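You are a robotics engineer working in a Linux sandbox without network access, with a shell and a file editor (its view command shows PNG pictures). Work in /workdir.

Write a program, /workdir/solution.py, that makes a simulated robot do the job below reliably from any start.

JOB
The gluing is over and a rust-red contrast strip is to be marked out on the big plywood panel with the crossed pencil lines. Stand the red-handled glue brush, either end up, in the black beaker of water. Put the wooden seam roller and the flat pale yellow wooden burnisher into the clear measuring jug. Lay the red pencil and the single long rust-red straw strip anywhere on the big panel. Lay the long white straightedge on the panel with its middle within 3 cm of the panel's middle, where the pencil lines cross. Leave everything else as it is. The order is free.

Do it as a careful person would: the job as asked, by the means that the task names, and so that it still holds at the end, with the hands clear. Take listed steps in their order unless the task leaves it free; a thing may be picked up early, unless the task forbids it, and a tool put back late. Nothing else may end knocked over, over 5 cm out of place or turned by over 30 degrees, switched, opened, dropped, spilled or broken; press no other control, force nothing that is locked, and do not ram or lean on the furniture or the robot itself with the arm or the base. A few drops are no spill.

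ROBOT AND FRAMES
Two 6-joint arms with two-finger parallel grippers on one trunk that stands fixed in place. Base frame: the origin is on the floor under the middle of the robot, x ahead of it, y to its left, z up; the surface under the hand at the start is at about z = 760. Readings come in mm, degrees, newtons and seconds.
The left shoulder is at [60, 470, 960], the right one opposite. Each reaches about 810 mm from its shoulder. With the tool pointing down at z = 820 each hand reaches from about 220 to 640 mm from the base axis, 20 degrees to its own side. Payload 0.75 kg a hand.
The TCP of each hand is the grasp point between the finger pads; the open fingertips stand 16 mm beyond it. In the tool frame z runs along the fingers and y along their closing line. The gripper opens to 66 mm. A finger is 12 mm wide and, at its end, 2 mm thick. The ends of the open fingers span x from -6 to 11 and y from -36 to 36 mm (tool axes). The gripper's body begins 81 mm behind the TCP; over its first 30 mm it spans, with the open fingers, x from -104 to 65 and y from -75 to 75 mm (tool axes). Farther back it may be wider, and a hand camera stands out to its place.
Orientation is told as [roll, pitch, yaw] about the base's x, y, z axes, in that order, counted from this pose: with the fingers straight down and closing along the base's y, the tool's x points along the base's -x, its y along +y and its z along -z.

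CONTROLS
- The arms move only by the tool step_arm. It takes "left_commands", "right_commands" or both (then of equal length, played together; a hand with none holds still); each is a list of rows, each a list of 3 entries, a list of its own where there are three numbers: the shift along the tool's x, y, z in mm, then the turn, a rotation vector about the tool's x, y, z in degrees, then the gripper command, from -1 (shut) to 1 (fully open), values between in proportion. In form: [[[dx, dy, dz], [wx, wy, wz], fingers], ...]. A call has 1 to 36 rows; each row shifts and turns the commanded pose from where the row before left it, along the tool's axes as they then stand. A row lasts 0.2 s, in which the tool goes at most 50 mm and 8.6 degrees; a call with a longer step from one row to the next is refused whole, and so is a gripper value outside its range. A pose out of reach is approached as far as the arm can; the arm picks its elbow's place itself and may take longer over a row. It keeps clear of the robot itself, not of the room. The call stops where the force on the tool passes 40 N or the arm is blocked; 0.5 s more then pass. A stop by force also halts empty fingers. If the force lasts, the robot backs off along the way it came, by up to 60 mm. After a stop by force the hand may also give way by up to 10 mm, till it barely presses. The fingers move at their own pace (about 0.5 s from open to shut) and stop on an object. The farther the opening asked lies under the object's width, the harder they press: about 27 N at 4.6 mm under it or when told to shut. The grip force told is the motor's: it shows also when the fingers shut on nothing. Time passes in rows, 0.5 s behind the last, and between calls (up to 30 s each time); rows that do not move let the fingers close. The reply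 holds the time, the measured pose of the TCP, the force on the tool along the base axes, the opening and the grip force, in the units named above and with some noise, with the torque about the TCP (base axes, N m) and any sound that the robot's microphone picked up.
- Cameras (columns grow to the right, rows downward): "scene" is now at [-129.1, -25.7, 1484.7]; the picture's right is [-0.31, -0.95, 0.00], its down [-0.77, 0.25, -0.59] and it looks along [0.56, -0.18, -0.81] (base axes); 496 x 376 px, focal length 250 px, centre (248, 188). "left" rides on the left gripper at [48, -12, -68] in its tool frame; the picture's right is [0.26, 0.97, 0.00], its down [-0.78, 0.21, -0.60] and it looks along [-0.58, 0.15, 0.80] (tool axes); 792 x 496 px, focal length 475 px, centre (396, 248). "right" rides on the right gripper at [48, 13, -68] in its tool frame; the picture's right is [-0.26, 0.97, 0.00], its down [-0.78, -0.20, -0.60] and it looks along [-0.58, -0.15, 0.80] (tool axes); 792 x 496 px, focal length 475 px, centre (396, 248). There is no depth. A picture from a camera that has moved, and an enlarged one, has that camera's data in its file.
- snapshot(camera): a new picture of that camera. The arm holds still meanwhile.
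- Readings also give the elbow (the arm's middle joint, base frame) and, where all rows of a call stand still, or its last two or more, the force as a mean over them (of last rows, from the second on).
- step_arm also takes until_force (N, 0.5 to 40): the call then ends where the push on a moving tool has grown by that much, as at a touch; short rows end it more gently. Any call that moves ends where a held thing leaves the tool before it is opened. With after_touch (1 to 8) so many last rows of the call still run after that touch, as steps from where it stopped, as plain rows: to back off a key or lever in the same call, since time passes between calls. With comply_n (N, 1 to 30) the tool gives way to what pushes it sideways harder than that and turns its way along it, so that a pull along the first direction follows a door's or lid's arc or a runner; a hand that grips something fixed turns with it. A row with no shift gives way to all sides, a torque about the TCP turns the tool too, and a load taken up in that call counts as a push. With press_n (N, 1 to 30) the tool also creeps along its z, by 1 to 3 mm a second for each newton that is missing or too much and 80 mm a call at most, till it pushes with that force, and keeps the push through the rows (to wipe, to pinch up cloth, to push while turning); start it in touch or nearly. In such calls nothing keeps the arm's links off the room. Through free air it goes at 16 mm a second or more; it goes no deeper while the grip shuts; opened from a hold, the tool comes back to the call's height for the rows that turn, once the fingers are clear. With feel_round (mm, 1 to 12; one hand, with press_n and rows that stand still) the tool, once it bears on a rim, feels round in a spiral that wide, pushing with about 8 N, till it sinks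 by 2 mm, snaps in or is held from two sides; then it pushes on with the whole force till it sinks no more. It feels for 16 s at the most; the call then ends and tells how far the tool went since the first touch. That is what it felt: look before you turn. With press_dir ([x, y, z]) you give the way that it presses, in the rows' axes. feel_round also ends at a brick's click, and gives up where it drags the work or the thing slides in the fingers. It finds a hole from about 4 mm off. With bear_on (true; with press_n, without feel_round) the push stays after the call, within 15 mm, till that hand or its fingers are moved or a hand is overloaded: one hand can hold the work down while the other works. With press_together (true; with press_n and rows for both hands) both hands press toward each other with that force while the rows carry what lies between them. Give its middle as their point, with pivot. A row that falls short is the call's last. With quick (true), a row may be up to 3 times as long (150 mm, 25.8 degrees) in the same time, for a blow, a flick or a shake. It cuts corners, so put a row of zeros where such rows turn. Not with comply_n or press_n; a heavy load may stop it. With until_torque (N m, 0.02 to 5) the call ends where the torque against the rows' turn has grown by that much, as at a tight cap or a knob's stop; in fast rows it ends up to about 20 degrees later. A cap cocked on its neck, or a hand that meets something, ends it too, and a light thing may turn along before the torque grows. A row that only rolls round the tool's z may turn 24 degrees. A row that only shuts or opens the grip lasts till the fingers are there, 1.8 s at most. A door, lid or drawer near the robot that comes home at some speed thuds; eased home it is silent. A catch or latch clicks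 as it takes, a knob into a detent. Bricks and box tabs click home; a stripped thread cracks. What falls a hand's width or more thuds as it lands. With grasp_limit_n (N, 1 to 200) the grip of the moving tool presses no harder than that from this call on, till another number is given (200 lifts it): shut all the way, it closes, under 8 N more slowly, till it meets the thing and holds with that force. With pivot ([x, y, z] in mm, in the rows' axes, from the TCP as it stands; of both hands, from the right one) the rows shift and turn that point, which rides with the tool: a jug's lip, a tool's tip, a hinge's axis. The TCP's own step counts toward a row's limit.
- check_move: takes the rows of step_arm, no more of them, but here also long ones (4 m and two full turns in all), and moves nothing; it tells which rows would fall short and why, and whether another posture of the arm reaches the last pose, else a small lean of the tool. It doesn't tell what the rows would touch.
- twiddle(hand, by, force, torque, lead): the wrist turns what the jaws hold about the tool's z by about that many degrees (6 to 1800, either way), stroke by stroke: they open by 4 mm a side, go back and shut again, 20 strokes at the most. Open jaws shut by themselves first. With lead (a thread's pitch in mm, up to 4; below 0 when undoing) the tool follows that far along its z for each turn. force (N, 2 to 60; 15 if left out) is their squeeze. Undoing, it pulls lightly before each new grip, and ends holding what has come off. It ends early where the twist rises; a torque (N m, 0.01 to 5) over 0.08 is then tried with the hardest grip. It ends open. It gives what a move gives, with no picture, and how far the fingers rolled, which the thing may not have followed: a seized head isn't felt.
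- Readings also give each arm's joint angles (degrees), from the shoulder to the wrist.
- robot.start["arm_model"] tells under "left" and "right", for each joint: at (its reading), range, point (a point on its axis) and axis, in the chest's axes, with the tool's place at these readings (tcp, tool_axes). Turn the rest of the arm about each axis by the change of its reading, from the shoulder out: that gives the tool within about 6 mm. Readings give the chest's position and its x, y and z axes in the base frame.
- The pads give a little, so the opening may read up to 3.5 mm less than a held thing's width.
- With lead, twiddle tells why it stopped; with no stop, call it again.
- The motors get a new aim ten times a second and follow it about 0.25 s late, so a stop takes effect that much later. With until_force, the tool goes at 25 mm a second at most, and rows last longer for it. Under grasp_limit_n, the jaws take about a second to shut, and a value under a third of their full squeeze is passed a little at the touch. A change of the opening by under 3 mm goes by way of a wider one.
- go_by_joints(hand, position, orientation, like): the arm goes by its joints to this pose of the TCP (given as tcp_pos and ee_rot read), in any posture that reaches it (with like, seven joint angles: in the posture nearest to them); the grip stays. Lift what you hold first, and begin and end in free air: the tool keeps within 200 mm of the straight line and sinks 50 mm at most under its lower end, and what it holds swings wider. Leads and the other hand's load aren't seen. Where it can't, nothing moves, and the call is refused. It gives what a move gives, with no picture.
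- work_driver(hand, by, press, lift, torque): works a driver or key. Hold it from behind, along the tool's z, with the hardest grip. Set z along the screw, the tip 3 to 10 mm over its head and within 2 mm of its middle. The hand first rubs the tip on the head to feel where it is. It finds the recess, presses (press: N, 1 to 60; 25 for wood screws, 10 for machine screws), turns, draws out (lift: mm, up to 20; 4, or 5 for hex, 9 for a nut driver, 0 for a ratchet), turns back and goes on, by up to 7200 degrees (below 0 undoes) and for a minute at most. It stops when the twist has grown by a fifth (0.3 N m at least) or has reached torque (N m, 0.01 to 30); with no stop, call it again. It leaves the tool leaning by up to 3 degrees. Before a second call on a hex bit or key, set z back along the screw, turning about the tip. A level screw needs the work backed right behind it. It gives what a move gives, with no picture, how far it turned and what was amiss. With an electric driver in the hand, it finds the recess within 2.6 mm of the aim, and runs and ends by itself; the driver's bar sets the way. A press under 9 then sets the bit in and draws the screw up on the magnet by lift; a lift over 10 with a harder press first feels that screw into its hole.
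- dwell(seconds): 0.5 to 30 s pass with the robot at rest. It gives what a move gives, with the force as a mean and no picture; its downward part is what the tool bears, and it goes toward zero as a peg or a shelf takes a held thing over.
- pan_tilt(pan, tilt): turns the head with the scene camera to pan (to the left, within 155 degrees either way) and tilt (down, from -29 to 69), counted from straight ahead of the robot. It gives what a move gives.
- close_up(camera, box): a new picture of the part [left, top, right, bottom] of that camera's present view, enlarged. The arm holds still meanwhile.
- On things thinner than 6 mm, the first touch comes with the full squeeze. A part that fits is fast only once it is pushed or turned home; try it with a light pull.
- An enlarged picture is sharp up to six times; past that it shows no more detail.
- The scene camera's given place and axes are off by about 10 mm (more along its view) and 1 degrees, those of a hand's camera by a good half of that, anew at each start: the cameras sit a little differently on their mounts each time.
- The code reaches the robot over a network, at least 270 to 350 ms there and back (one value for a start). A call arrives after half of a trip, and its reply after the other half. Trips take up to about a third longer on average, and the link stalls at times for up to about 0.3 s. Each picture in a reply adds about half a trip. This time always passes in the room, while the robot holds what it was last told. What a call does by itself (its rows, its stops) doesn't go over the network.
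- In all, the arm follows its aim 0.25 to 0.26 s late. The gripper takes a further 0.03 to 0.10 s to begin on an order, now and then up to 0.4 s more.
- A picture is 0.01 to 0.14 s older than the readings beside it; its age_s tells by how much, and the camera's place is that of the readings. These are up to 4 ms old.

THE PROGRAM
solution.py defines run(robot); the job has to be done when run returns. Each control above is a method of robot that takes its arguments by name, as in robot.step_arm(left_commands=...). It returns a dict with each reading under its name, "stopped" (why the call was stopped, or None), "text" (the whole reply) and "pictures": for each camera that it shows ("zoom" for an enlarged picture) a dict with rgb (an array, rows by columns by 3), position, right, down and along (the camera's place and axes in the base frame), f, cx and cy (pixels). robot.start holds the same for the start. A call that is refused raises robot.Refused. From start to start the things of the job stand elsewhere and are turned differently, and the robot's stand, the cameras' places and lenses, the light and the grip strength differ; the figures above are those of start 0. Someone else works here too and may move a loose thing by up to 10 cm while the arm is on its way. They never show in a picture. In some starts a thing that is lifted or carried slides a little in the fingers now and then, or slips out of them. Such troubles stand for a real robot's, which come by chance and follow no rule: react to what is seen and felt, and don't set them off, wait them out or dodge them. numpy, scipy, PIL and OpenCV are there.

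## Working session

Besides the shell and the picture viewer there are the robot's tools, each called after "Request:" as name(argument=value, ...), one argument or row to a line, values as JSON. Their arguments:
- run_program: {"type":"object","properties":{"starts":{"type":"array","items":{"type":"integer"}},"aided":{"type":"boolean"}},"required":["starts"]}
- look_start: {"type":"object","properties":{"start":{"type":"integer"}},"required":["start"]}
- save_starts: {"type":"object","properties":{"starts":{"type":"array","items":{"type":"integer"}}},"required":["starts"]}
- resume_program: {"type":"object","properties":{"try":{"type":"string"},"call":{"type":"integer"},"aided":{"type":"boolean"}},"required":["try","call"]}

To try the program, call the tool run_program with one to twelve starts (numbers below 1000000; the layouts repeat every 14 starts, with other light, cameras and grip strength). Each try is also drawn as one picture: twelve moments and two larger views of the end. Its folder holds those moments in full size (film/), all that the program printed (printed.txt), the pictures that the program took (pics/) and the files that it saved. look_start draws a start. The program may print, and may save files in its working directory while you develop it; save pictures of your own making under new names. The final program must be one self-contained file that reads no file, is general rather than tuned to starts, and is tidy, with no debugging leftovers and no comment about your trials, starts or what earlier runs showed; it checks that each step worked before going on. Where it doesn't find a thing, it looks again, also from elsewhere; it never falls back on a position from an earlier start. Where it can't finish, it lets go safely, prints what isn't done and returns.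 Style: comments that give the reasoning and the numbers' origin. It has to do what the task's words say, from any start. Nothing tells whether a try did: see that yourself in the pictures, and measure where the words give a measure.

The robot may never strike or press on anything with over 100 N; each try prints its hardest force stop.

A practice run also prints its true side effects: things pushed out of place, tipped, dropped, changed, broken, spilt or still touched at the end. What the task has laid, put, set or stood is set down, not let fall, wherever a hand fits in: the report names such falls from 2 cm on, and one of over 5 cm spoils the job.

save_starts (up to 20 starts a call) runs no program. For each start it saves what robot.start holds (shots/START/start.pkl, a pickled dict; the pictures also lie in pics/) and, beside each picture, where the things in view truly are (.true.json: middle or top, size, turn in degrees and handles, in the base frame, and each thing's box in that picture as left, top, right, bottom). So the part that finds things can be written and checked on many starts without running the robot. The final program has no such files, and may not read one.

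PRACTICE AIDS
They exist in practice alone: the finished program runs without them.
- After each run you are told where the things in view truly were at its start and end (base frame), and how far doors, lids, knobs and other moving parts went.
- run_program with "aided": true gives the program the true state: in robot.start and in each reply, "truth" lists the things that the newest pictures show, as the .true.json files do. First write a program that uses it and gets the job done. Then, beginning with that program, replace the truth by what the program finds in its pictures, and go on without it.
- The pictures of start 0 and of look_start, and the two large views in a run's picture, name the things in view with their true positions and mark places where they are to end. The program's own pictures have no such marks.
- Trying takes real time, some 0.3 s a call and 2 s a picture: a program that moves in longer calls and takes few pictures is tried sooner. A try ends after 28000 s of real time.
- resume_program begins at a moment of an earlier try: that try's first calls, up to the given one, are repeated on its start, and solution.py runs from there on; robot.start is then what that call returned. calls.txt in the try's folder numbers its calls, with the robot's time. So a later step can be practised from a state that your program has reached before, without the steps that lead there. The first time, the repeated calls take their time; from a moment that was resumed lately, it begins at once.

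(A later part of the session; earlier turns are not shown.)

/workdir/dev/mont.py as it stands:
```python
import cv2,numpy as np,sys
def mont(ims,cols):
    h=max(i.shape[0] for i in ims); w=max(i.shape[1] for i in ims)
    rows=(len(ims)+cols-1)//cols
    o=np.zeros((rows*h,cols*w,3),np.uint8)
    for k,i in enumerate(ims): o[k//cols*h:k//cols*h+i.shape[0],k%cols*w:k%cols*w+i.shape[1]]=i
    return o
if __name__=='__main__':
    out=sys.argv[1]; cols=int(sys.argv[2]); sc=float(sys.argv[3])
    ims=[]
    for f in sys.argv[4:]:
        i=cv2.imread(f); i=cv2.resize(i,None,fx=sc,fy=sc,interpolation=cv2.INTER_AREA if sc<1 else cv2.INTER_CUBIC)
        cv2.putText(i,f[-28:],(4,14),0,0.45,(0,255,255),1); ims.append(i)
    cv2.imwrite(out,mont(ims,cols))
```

View /workdir/view/a.png

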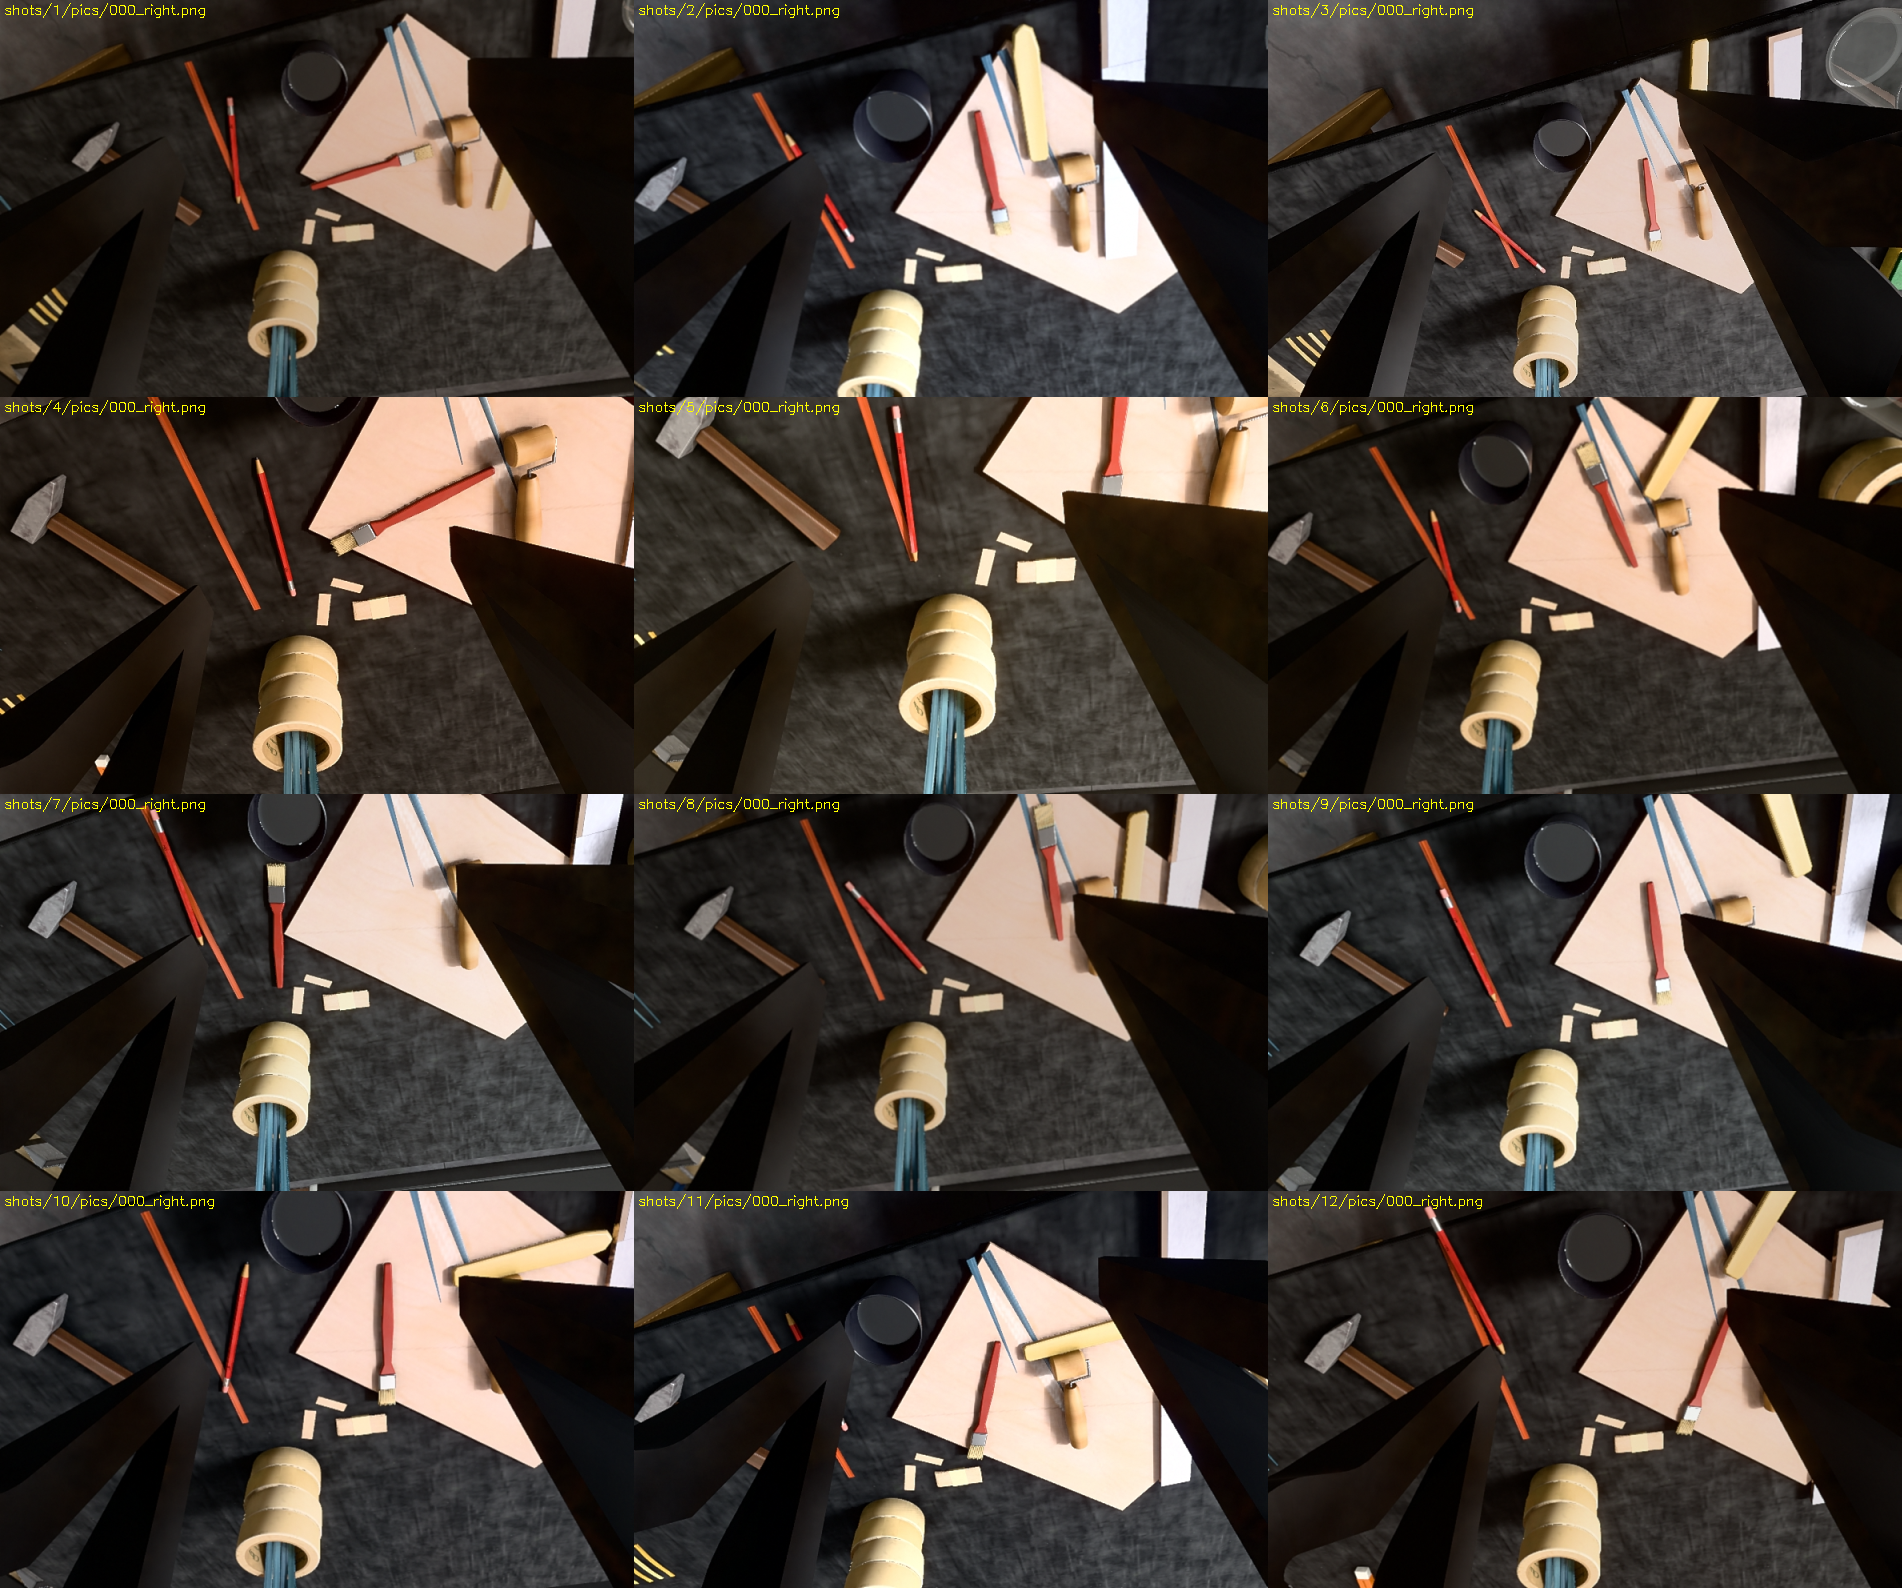

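```bash
cd /workdir && cat > dev/mount.py <<'E'
import pickle,numpy as np
from scipy.spatial.transform import Rotation as Rot
np.set_printoptions(precision=2,suppress=True,linewidth=200)
R0=np.diag([-1.,1,-1])
for s in range(20):
    st=pickle.load(open(f'shots/{s}/start.pkl','rb'))
    for h in ['right','left']:
        R=Rot.from_euler('xyz',st[h+'_ee_rot'],degrees=True).as_matrix()@R0
        p=st['pictures'][h]
        print(s,h[0],R.T@(p['position']-st[h+'_tcp_pos']),R.T@p['right'],R.T@p['along'],p['f'],p['rgb'].shape[:2],end=' | ')
    print(st['pictures']['scene']['position'],st['pictures']['scene']['rgb'].shape)
E
python3 dev/mount.py
```

```text
0 r [ 48.09  13.07 -66.74] [-0.26  0.97  0.  ] [-0.58 -0.15  0.8 ] 474.9 (496, 792) | 0 l [ 48.75 -13.08 -68.06] [0.26 0.97 0.  ] [-0.58  0.15  0.8 ] 474.9 (496, 792) | [-129.1  -25.7 1484.7] (376, 496, 3)
1 r [ 48.17  13.05 -66.53] [-0.26  0.97 -0.  ] [-0.58 -0.15  0.8 ] 474.9 (496, 792) | 1 l [ 48.55 -13.55 -68.23] [ 0.26  0.97 -0.  ] [-0.58  0.15  0.8 ] 474.9 (496, 792) | [-132.1  -22.7 1480.5] (376, 496, 3)
2 r [ 48.04  13.33 -66.74] [-0.26  0.97 -0.  ] [-0.58 -0.15  0.8 ] 474.9 (496, 792) | 2 l [ 48.91 -13.1  -67.78] [ 0.26  0.97 -0.  ] [-0.58  0.15  0.8 ] 474.9 (496, 792) | [-134.6  -15.5 1476.3] (376, 496, 3)
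3 r [ 47.83  13.35 -66.5 ] [-0.26  0.97 -0.  ] [-0.58 -0.15  0.8 ] 474.9 (496, 792) | 3 l [ 48.55 -13.87 -68.09] [ 0.25  0.97 -0.  ] [-0.58  0.15  0.8 ] 474.9 (496, 792) | [-135.9  -39.9 1484.1] (376, 496, 3)
4 r [ 48.26  13.13 -66.75] [-0.26  0.97  0.  ] [-0.58 -0.15  0.8 ] 474.9 (496, 792) | 4 l [ 48.82 -13.9  -67.8 ] [ 0.26  0.97 -0.  ] [-0.58  0.15  0.8 ] 474.9 (496, 792) | [-120.   -24.6 1492.7] (376, 496, 3)
5 r [ 48.48  11.78 -66.4 ] [-0.26  0.97  0.  ] [-0.58 -0.15  0.8 ] 474.9 (496, 792) | 5 l [ 46.51 -13.98 -67.74] [0.26 0.97 0.  ] [-0.58  0.15  0.8 ] 474.9 (496, 792) | [-143.1  -38.3 1476.7] (376, 496, 3)
6 r [ 47.35  13.03 -67.04] [-0.26  0.97 -0.  ] [-0.58 -0.15  0.8 ] 474.9 (496, 792) | 6 l [ 49.17 -12.4  -67.45] [ 0.26  0.97 -0.  ] [-0.58  0.15  0.8 ] 474.9 (496, 792) | [-133.6  -30.6 1481.8] (376, 496, 3)
7 r [ 48.11  13.53 -66.8 ] [-0.25  0.97  0.  ] [-0.58 -0.15  0.8 ] 474.9 (496, 792) | 7 l [ 48.57 -13.7  -67.65] [ 0.26  0.97 -0.  ] [-0.58  0.15  0.8 ] 474.9 (496, 792) | [-129.6   -4.7 1479.8] (376, 496, 3)
8 r [ 47.17  13.45 -66.64] [-0.26  0.97  0.  ] [-0.58 -0.15  0.8 ] 474.9 (496, 792) | 8 l [ 49.07 -12.16 -67.64] [0.26 0.97 0.  ] [-0.58  0.15  0.8 ] 474.9 (496, 792) | [-123.6  -23.6 1490.6] (376, 496, 3)
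9 r [ 48.24  13.42 -66.56] [-0.26  0.97 -0.  ] [-0.58 -0.15  0.8 ] 474.9 (496, 792) | 9 l [ 48.79 -13.3  -67.88] [0.26 0.97 0.  ] [-0.58  0.15  0.8 ] 474.9 (496, 792) | [-127.5  -24.4 1486. ] (376, 496, 3)
10 r [ 48.16  11.95 -66.72] [-0.26  0.97 -0.  ] [-0.58 -0.15  0.8 ] 474.9 (496, 792) | 10 l [ 46.79 -13.06 -67.74] [0.26 0.97 0.  ] [-0.58  0.15  0.8 ] 474.9 (496, 792) | [-121.8  -15.4 1490.3] (376, 496, 3)
11 r [ 48.15  12.13 -66.93] [-0.26  0.97 -0.  ] [-0.58 -0.15  0.8 ] 474.9 (496, 792) | 11 l [ 46.71 -13.48 -67.84] [0.26 0.97 0.  ] [-0.58  0.15  0.8 ] 474.9 (496, 792) | [-118.9  -14.4 1494.1] (376, 496, 3)
12 r [ 47.81  11.93 -67.09] [-0.26  0.97  0.  ] [-0.58 -0.15  0.8 ] 474.9 (496, 792) | 12 l [ 46.21 -13.2  -68.02] [ 0.26  0.97 -0.  ] [-0.58  0.15  0.8 ] 474.9 (496, 792) | [-136.8  -17.2 1474.7] (376, 496, 3)
13 r [ 47.23  13.48 -66.85] [-0.26  0.97  0.  ] [-0.58 -0.15  0.8 ] 474.9 (496, 792) | 13 l [ 48.67 -11.68 -67.68] [0.26 0.97 0.  ] [-0.58  0.15  0.8 ] 474.9 (496, 792) | [-121.5   -9.9 1489.7] (376, 496, 3)
14 r [ 48.66  12.14 -66.64] [-0.26  0.97  0.  ] [-0.58 -0.15  0.8 ] 474.9 (496, 792) | 14 l [ 46.89 -14.18 -67.91] [0.26 0.97 0.  ] [-0.58  0.15  0.8 ] 474.9 (496, 792) | [-125.    -5.3 1484.8] (376, 496, 3)
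15 r [ 47.75  11.65 -66.61] [-0.25  0.97  0.  ] [-0.58 -0.15  0.8 ] 474.9 (496, 792) | 15 l [ 45.95 -12.87 -67.62] [0.26 0.97 0.  ] [-0.58  0.15  0.8 ] 474.9 (496, 792) | [-118.5  -24.6 1498.1] (376, 496, 3)
16 r [ 48.02  13.64 -66.52] [-0.26  0.97  0.  ] [-0.58 -0.15  0.8 ] 474.9 (496, 792) | 16 l [ 49.21 -13.3  -67.88] [0.26 0.97 0.  ] [-0.58  0.15  0.8 ] 474.9 (496, 792) | [-123.   -24.3 1491.7] (376, 496, 3)
17 r [ 47.28  12.97 -66.74] [-0.25  0.97  0.  ] [-0.58 -0.15  0.8 ] 474.9 (496, 792) | 17 l [ 48.77 -12.07 -67.9 ] [0.26 0.97 0.  ] [-0.58  0.15  0.8 ] 474.9 (496, 792) | [-127.5  -13.  1483. ] (376, 496, 3)
18 r [ 48.28  12.15 -66.74] [-0.26  0.97 -0.  ] [-0.58 -0.15  0.8 ] 474.9 (496, 792) | 18 l [ 47.03 -13.45 -68.02] [0.26 0.97 0.  ] [-0.58  0.15  0.8 ] 474.9 (496, 792) | [-138.7  -14.9 1472.6] (376, 496, 3)
19 r [ 46.79  12.8  -66.99] [-0.26  0.97  0.  ] [-0.58 -0.15  0.8 ] 474.9 (496, 792) | 19 l [ 48.19 -11.58 -67.6 ] [0.25 0.97 0.  ] [-0.58  0.15  0.8 ] 474.9 (496, 792) | [-142.2  -34.5 1475.7] (376, 496, 3)
```

Request:
look_start(
  start=11,
)

```text
time: 0.0
left_tcp_pos: [396.2, 469.6, 1088.7]
left_ee_rot: [0.1, 0.6, 0.0]
left_ft_force: [0.4, -0.8, 0.0]
left_wrist_torque: [-0.02, -0.08, 0.02]
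left_opening: 66.2
left_finger_force: 0.1
left_joint angles: [0.1, -3.8, 0.0, 89.0, -0.1, 95.4, 0.1]
left_elbow: [99.6, 469.4, 1263.4]
right_tcp_pos: [317.5, -273.1, 1092.3]
right_ee_rot: [-0.3, 0.4, 0.1]
right_ft_force: [0.2, 0.0, -0.3]
right_wrist_torque: [-0.03, -0.01, -0.01]
right_opening: 66.0
right_finger_force: 0.2
right_joint angles: [37.4, -6.1, 0.0, 90.9, 0.1, 95.8, 37.3]
right_elbow: [81.8, -454.0, 1263.9]
chest position: [-0.1, 0.1, 960.0]
chest axes: [[1.0, 0.0, 0.0], [0.0, 1.0, 0.0], [0.0, 0.0, 1.0]]
head pan, tilt: [-9.3, 47.7]
pictures: runs/002_start11/pics/000_scene.png, runs/002_start11/pics/000_right.png, runs/002_start11/pics/000_left.png
```

```bash
cd /workdir && cat > solution.py <<'E'
import numpy as np, pickle, os, time
from scipy.spatial.transform import Rotation as Rot
np.set_printoptions(precision=1,suppress=True,linewidth=200)
R0=np.diag([-1.,1,-1])
def pose(r,h='right'):
    return np.array(r[h+'_tcp_pos']),Rot.from_euler('xyz',r[h+'_ee_rot'],degrees=True).as_matrix()@R0
def ori(yaw,pitch):
    return Rot.from_euler('ZY',[yaw,-pitch],degrees=True).as_matrix()@R0
def rows(p0,Ra,p1,Rb,g,step=25,ang=7):
    w=Rot.from_matrix(Ra.T@Rb).as_rotvec()
    n=int(max(1,np.ceil(np.linalg.norm(p1-p0)/step),np.ceil(np.degrees(np.linalg.norm(w))/ang)))
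    out=[];R=Ra
    for i in range(n):
        out.append([(R.T@(p1-p0)/n).tolist(),np.degrees(w/n).tolist(),g]); R=R@Rot.from_rotvec(w/n).as_matrix()
    return out
def run(robot):
    print(os.getcwd(),os.listdir('.'))
    log=[]
    r=robot.start; p,R=pose(r)
    t=time.time()
    z=robot.close_up(camera='scene',box=[140,90,360,240]); print(z['text'],z['pictures'].keys(),z['pictures']['zoom']['rgb'].shape,z['pictures']['zoom']['f'],time.time()-t)
    for b in ([200,120,310,205],[140,160,222,240],[260,130,345,200]):
        z=robot.close_up(camera='scene',box=b)
    for P,y,pi,g in [([400,-250,1050],0,0,1),([420,-200,1000],30,0,1),([450,-180,900],30,0,1),([450,-180,900],30,0,-1),([450,-180,900],30,0,0),([500,-180,900],30,30,1),([330,-20,1030],60,0,1),([420,-480,900],0,0,1)]:
        P=np.array(P,float);Q=ori(y,pi)
        t=time.time()
        r=robot.step_arm(right_commands=rows(p,R,P,Q,g)); p,R=P,Q
        a,b=pose(r)
        print(P,y,pi,'err',a-P,np.degrees(Rot.from_matrix(b@Q.T).as_rotvec()),r['right_ft_force'],r['time'],list(r['pictures']),r['stopped'],time.time()-t)
        t=time.time()
        s=robot.snapshot(camera='right'); log.append(s)
        a,b=pose(s); print('   ',a-P,s['time'],time.time()-t)
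    print(r['text'])
    print(robot.check_move(right_commands=[[[-500,0,0],[0,0,0],1]])['text'])
    pickle.dump(log,open('log.pkl','wb'))
E
```

```text
(no output)
```

Request:
run_program(
  starts=[0],
  aided=true,
)

```text
start 0: the program crashed; ended at 5 s after 6 calls; force stops 0; side effects: none; picture: runs/003_start0/film.png
truly, at the start (base frame, mm): red glue brush middle [512.0, -262.0, 773.0], turned 168.0 degrees; black mixing beaker middle [350.0, -320.0, 803.0], turned 90.0 degrees; wooden seam roller middle [541.0, -144.0, 782.0], turned 90.0 degrees; measuring jug middle [355.0, 90.0, 832.0], turned 180.0 degrees; boxwood burnisher middle [367.0, -132.0, 772.0], turned 160.0 degrees; pencil middle [464.0, -478.0, 764.0], turned 168.0 degrees; pencilled plywood panel middle [549.0, -151.0, 765.0], turned 135.0 degrees; rust stock straw middle [450.0, -480.0, 760.0], its own corners [[590.0, -479.0, 762.0], [310.0, -473.0, 760.0], [310.0, -482.0, 760.0], [590.0, -488.0, 761.0]], 100% lying open; white straightedge middle [601.0, -51.0, 773.0], turned 90.0 degrees; press hand wheel middle [441.0, 585.0, 1016.0], turned to 0.0 degrees (shut 0.0, open 2088.0); mint nozzle cap middle [350.0, 300.0, 919.0], turned 90.0 degrees; press platen middle [435.0, 585.0, 858.0], slid to 0.0 (shut 0.0, open 58.0); white glue bottle middle [350.0, 300.0, 833.0], turned 90.0 degrees; trimmed straw wedge middle [404.0, -217.0, 769.0], its own corners [[478.0, -207.0, 769.0], [329.0, -222.0, 769.0], [330.0, -231.0, 769.0], [478.0, -208.0, 769.0]], 100% lying open; seam roller wheel middle [475.0, -150.0, 784.0], turned to -2.9 degrees (shut 0.0, open 360.0)
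truly, at the end (base frame, mm): red glue brush middle [512.0, -262.0, 773.0], turned 168.0 degrees; black mixing beaker middle [350.0, -320.0, 803.0], turned 90.0 degrees; wooden seam roller middle [541.0, -144.0, 782.0], turned 90.0 degrees; measuring jug middle [355.0, 90.0, 832.0], turned 180.0 degrees; boxwood burnisher middle [367.0, -132.0, 772.0], turned 160.0 degrees; pencil middle [464.0, -478.0, 764.0], turned 168.0 degrees; pencilled plywood panel middle [549.0, -151.0, 765.0], turned 135.0 degrees; rust stock straw middle [450.0, -480.0, 760.0], its own corners [[590.0, -479.0, 762.0], [310.0, -473.0, 760.0], [310.0, -482.0, 760.0], [590.0, -488.0, 761.0]], 100% lying open; white straightedge middle [601.0, -51.0, 773.0], turned 90.0 degrees; press hand wheel middle [441.0, 585.0, 1016.0], turned to 0.0 degrees (shut 0.0, open 2088.0); trimmed straw wedge middle [404.0, -217.0, 769.0], its own corners [[478.0, -207.0, 769.0], [329.0, -222.0, 769.0], [330.0, -231.0, 769.0], [478.0, -208.0, 769.0]], 100% lying open; mint nozzle cap middle [350.0, 300.0, 919.0], turned 90.0 degrees; seam roller wheel middle [475.0, -150.0, 784.0], turned to -2.9 degrees (shut 0.0, open 360.0); press platen middle [435.0, 585.0, 858.0], slid to 0.0 (shut 0.0, open 58.0); veneer slip middle [590.0, -360.0, 760.0], turned 145.0 degrees; white glue bottle middle [350.0, 300.0, 833.0], turned 90.0 degrees
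truly, parts that move: press hand wheel turns from 0 (shut) to 2088 (open) degrees: 0 at the start, 0 to 0 on the way, 0 at the end; press platen slides from 0 (shut) to 58 (open) mm: 0 at the start, 0 to 0 on the way, 0 at the end; seam roller wheel turns from 0 (shut) to 360 (open) degrees: -2.9 at the start, -2.9 to -2.9 on the way, -2.9 at the end
/workdir/runs/003_start0 ['.link', 'solution.py', 'printed.txt', 'pics']
2.25 times; it has an f, cx and cy of its own dict_keys(['zoom']) (376, 496, 3) 562.9 1.5975852012634277
[ 400. -250. 1050.] 0 0 err [-3.8 -4.4  0.8] [-0.2  0.1 -0.1] [-14.5, -8.4, -6.0] 4.1 [] None 1.8378851413726807
Traceback (most recent call last):
  File "solution.py", line 32, in run
    a,b=pose(s); print('   ',a-P,s['time'],time.time()-t)
        ~~~~^^^
  File "solution.py", line 6, in pose
    return np.array(r[h+'_tcp_pos']),Rot.from_euler('xyz',r[h+'_ee_rot'],degrees=True).as_matrix()@R0
                    ~^^^^^^^^^^^^^^
KeyError: 'right_tcp_pos'
```

```bash
cd /workdir && python3 - <<'E'
s=open('solution.py').read()
s=s.replace("""log.append(s)
        a,b=pose(s); print('   ',a-P,s['time'],time.time()-t)""","""log.append((r,s))
        print(list(s),s['text'],time.time()-t)
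        r=robot.dwell(seconds=0.5); a,b=pose(r); print('   ',a-P,r['time'],r['right_ft_force'])""")
open('solution.py','w').write(s)
E
ls -R runs/003_start0
```

```text
runs/003_start0:
calls.txt
film
film.png
pics
printed.txt
solution.py

runs/003_start0/film:
00_0s.png
01_0s.png
02_0s.png
03_0s.png
04_0s.png
05_0s.png
06_5s.png
07_5s.png
08_5s.png
09_5s.png
10_5s.png
11_5s.png

runs/003_start0/pics:
000_left.json
000_left.png
000_right.json
000_right.png
000_scene.json
000_scene.png
001_zoom.json
001_zoom.png
002_zoom.json
002_zoom.png
003_zoom.json
003_zoom.png
004_zoom.json
004_zoom.png
006_right.json
006_right.png
```

Request:
run_program(
  starts=[0],
  aided=true,
)

```text
start 0: the program ran to its end; ended at 37 s after 29 calls; force stops 0; side effects: none; picture: runs/004_start0/film.png
truly, at the start (base frame, mm): red glue brush middle [512.0, -262.0, 773.0], turned 168.0 degrees; black mixing beaker middle [350.0, -320.0, 803.0], turned 90.0 degrees; wooden seam roller middle [541.0, -144.0, 782.0], turned 90.0 degrees; measuring jug middle [355.0, 90.0, 832.0], turned 180.0 degrees; boxwood burnisher middle [367.0, -132.0, 772.0], turned 160.0 degrees; pencil middle [464.0, -478.0, 764.0], turned 168.0 degrees; pencilled plywood panel middle [549.0, -151.0, 765.0], turned 135.0 degrees; rust stock straw middle [450.0, -480.0, 760.0], its own corners [[590.0, -479.0, 762.0], [310.0, -473.0, 760.0], [310.0, -482.0, 760.0], [590.0, -488.0, 761.0]], 100% lying open; white straightedge middle [601.0, -51.0, 773.0], turned 90.0 degrees; press hand wheel middle [441.0, 585.0, 1016.0], turned to 0.0 degrees (shut 0.0, open 2088.0); mint nozzle cap middle [350.0, 300.0, 919.0], turned 90.0 degrees; press platen middle [435.0, 585.0, 858.0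], slid to 0.0 (shut 0.0, open 58.0); white glue bottle middle [350.0, 300.0, 833.0], turned 90.0 degrees; trimmed straw wedge middle [404.0, -217.0, 769.0], its own corners [[478.0, -207.0, 769.0], [329.0, -222.0, 769.0], [330.0, -231.0, 769.0], [478.0, -208.0, 769.0]], 100% lying open; seam roller wheel middle [475.0, -150.0, 784.0], turned to -2.9 degrees (shut 0.0, open 360.0)
truly, at the end (base frame, mm): red glue brush middle [512.0, -262.0, 773.0], turned 168.0 degrees; black mixing beaker middle [350.0, -320.0, 803.0], turned 90.0 degrees; wooden seam roller middle [541.0, -144.0, 782.0], turned 90.0 degrees; measuring jug middle [355.0, 90.0, 832.0], turned 180.0 degrees; boxwood burnisher middle [367.0, -132.0, 772.0], turned 160.0 degrees; pencil middle [464.0, -478.0, 764.0], turned 168.0 degrees; pencilled plywood panel middle [549.0, -151.0, 765.0], turned 135.0 degrees; rust stock straw middle [450.0, -480.0, 760.0], its own corners [[590.0, -479.0, 762.0], [310.0, -473.0, 760.0], [310.0, -482.0, 760.0], [590.0, -488.0, 761.0]], 100% lying open; white straightedge middle [601.0, -51.0, 773.0], turned 90.0 degrees; small hammer middle [454.0, -605.0, 771.0], turned 28.0 degrees; press hand wheel middle [441.0, 585.0, 1016.0], turned to 0.0 degrees (shut 0.0, open 2088.0); veneer slip middle [590.0, -360.0, 760.0], turned 145.0 degrees; veneer slip middle [618.0, -400.0, 760.0], turned 68.0 degrees; masking tape roll middle [700.0, -460.0, 886.0], turned 70.0 degrees; masking tape roll middle [701.0, -458.0, 850.0], turned -30.0 degrees; trimmed straw wedge middle [404.0, -217.0, 769.0], its own corners [[478.0, -207.0, 769.0], [329.0, -222.0, 769.0], [330.0, -231.0, 769.0], [478.0, -208.0, 769.0]], 100% lying open
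truly, parts that move: press hand wheel turns from 0 (shut) to 2088 (open) degrees: 0 at the start, 0 to 0 on the way, 0 at the end; press platen slides from 0 (shut) to 58 (open) mm: 0 at the start, 0 to 0 on the way, 0 at the end; seam roller wheel turns from 0 (shut) to 360 (open) degrees: -2.9 at the start, -2.9 to -2.9 on the way, -2.9 at the end
-13.1, -10.0, -3.8] 8.1 [] None 2.4211604595184326
['stopped', 'text', 'taken', 'truth', 'pictures'] taken 1.4015130996704102
    [-1.2 -1.1  1.9] 10.0 [-14.6, -9.5, -4.5]
[ 450. -180.  900.] 30 0 err [-1.3  0.9  6.1] [ 0.1 -0.1 -0. ] [-4.6, -5.4, 2.8] 11.8 [] None 1.9205303192138672
['stopped', 'text', 'taken', 'truth', 'pictures'] taken 1.7725517749786377
    [-1.   1.5  5.1] 13.8 [-2.2, -1.9, 3.8]
[ 450. -180.  900.] 30 0 err [-0.9  1.5  4. ] [-0.1 -0.2 -0. ] [-12.5, -9.9, -0.9] 15.2 [] None 1.5481438636779785
['stopped', 'text', 'taken', 'truth', 'pictures'] taken 1.3246386051177979
    [-0.8  1.8  4.1] 17.1 [-11.0, -8.5, -0.8]
[ 450. -180.  900.] 30 0 err [-0.7  1.8  4. ] [-0.1 -0.3 -0. ] [-5.0, -3.9, 0.6] 18.4 [] None 1.7755260467529297
['stopped', 'text', 'taken', 'truth', 'pictures'] taken 1.4159846305847168
    [-0.7  1.8  3.8] 20.3 [-5.3, -3.8, 1.2]
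[ 500. -180.  900.] 30 30 err [ -1.9   0.1 -15.9] [-1.3  1.6  0.1] [15.0, 12.1, -3.4] 22.4 [] None 2.293175220489502
['stopped', 'text', 'taken', 'truth', 'pictures'] taken 1.897470474243164
    [ -1.7  -0.6 -15.9] 24.4 [13.1, 11.0, -2.9]
[ 330.  -20. 1030.] 60 0 err [ 0.5 -0.7  1.3] [-0.2 -0.7 -0.4] [-14.8, -24.7, -11.0] 27.4 [] None 3.386017322540283
['stopped', 'text', 'taken', 'truth', 'pictures'] taken 1.3986783027648926
    [0.4 0.2 1.4] 29.3 [-8.4, -15.6, -5.6]
[ 420. -480.  900.] 0 0 err [-2.8  2.7  2.9] [ 0.5 -0.2  0.4] [-5.9, 0.3, 3.0] 34.1 [] None 5.6709816455841064
['stopped', 'text', 'taken', 'truth', 'pictures'] taken 1.920525312423706
    [-2.6  1.6  2.3] 36.1 [-5.6, 1.1, 3.9]
time: 36.1
left_tcp_pos: [300.1, 470.3, 1142.3]
left_ee_rot: [-0.1, 0.5, 0.0]
left_ft_force: [0.2, -0.6, -1.1]
left_mean force: [-0.63, -0.31, -0.39]
left_wrist_torque: [0.04, 0.0, 0.07]
left_opening: 66.0
left_finger_force: 0.0
left_joint angles: [-0.2, -20.1, 0.0, 94.6, 0.1, 106.0, -0.3]
left_elbow: [12.9, 471.9, 1260.4]
right_tcp_pos: [417.4, -478.4, 902.3]
right_ee_rot: [0.6, -0.2, 0.3]
right_ft_force: [-5.6, 1.1, 3.9]
right_mean force: [-5.74, 1.03, 3.42]
right_wrist_torque: [-0.03, 0.36, 0.07]
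right_opening: 66.0
right_finger_force: 0.1
right_joint angles: [-1.6, 7.1, 0.0, 112.5, 0.6, 60.3, -2.3]
right_elbow: [159.1, -471.5, 1249.0]
chest position: [-0.0, -0.1, 960.1]
chest axes: [[1.0, 0.0, 0.0], [0.0, 1.0, 0.0], [0.0, 0.0, 1.0]]
head pan, tilt: [-18.3, 54.0]
right hand would fall short: row 1 (row 1: the arm is stretched; short by 271.0 mm and 0.0 degrees; no clear posture reaches the last pose from here)
```

```bash
cd /workdir && ls runs/004_start0/pics | grep png; python3 dev/mont.py view/a.png 2 1.6 runs/004_start0/pics/00[1-4]_zoom.png;  python3 dev/mont.py view/b.png 2 1 runs/004_start0/pics/0{06,09,12,15,18,21,24,27}_right.png
```

```text
000_left.png
000_right.png
000_scene.png
001_zoom.png
002_zoom.png
003_zoom.png
004_zoom.png
006_right.png
010_right.png
014_right.png
017_right.png
021_right.png
025_right.png
028_right.png
033_right.png[ WARN:0@0.022] global loadsave.cpp:275 findDecoder imread_('runs/004_start0/pics/009_right.png'): can't open/read file: check file path/integrity
Traceback (most recent call last):
  File "/workdir/dev/mont.py", line 12, in <module>
    i=cv2.imread(f); i=cv2.resize(i,None,fx=sc,fy=sc,interpolation=cv2.INTER_AREA if sc<1 else cv2.INTER_CUBIC)
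                       ~~~~~~~~~~^^^^^^^^^^^^^^^^^^^^^^^^^^^^^^^^^^^^^^^^^^^^^^^^^^^^^^^^^^^^^^^^^^^^^^^^^^^^^^
cv2.error: OpenCV(4.12.0) /io/opencv/modules/imgproc/src/resize.cpp:4208: error: (-215:Assertion failed) !ssize.empty() in function 'resize'
```

View /workdir/view/a.png

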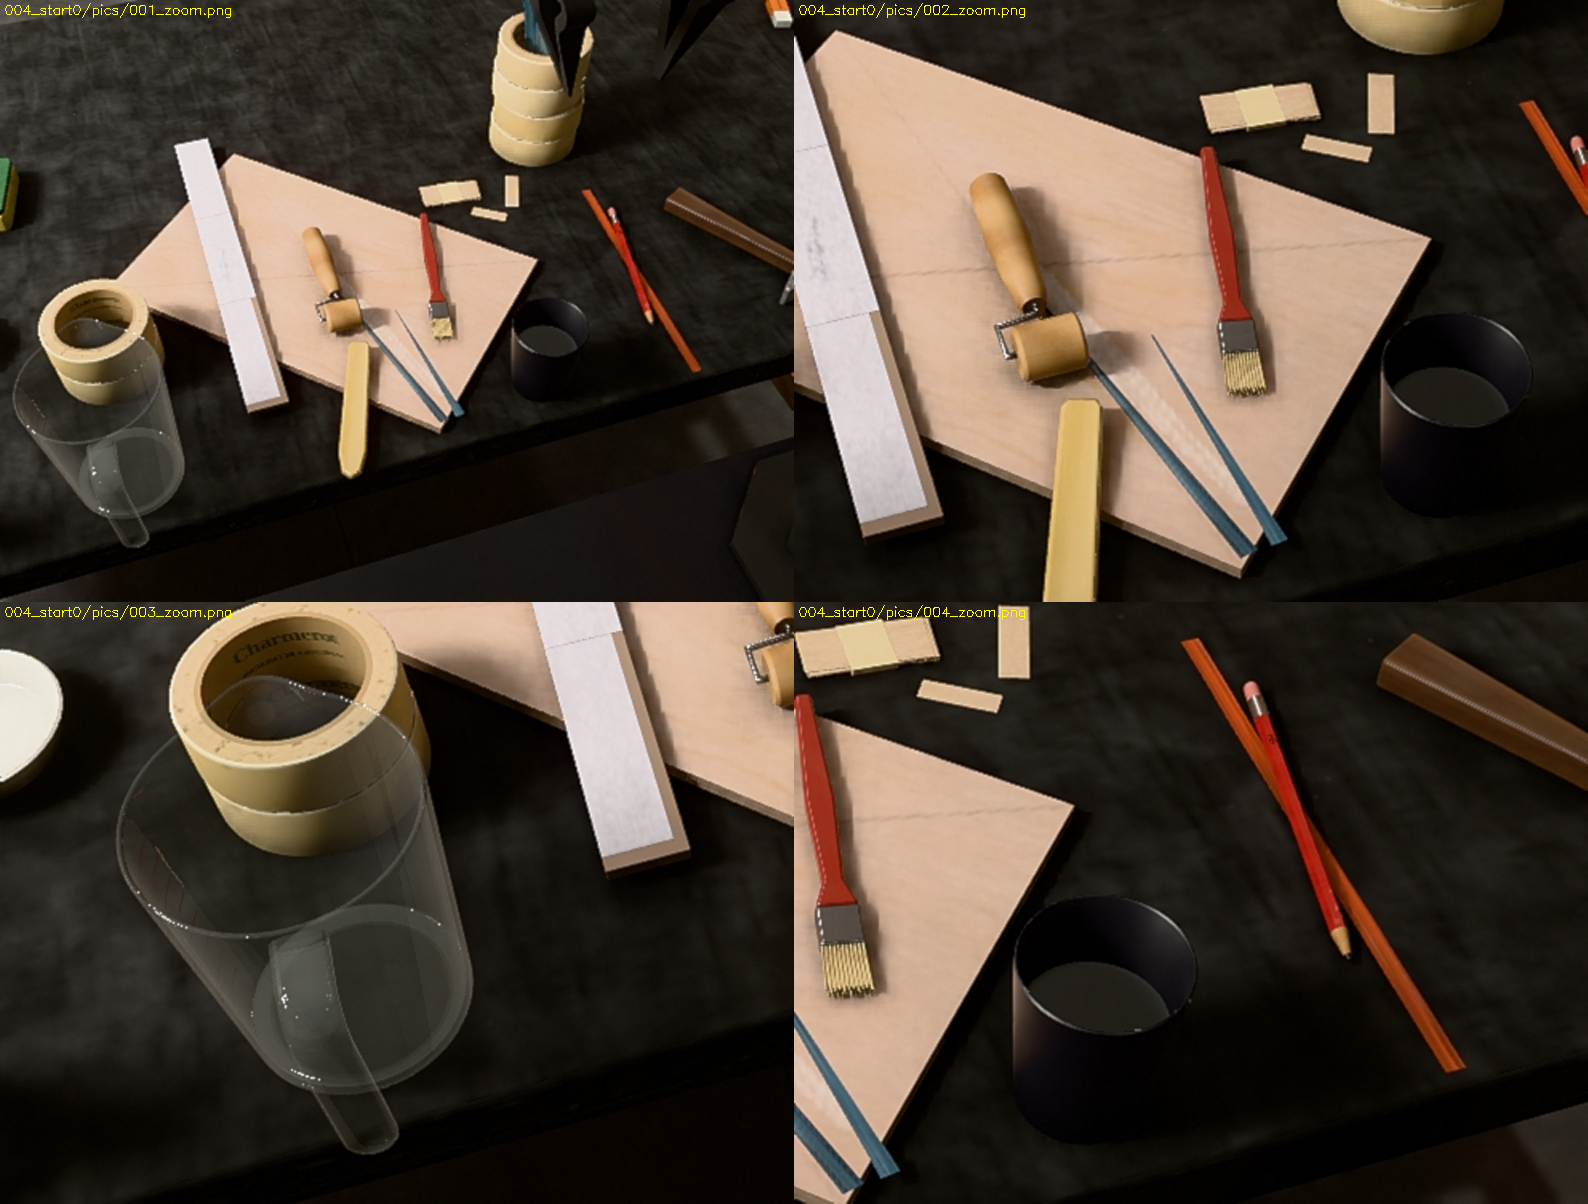

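View /workdir/view/b.png

```text
The path /workdir/view/b.png does not exist. Please provide a valid path.
```

```bash
cd /workdir && python3 dev/mont.py view/b.png 2 1 runs/004_start0/pics/0{06,10,14,17,21,25,28,33}_right.png; cat runs/004_start0/calls.txt | cut -c1-150 | head -20
```

```text
1 0.2 s close_up
2 0.8 s close_up
3 1.3 s close_up
4 1.9 s close_up
5 4.1 s step_arm
6 4.5 s snapshot
7 6.2 s dwell
8 8.1 s step_arm
9 8.4 s snapshot
10 10.0 s dwell
11 11.8 s step_arm
12 12.2 s snapshot
13 13.8 s dwell
14 15.2 s step_arm
15 15.6 s snapshot
16 17.1 s dwell
17 18.4 s step_arm
18 18.8 s snapshot
19 20.3 s dwell
20 22.4 s step_arm
```

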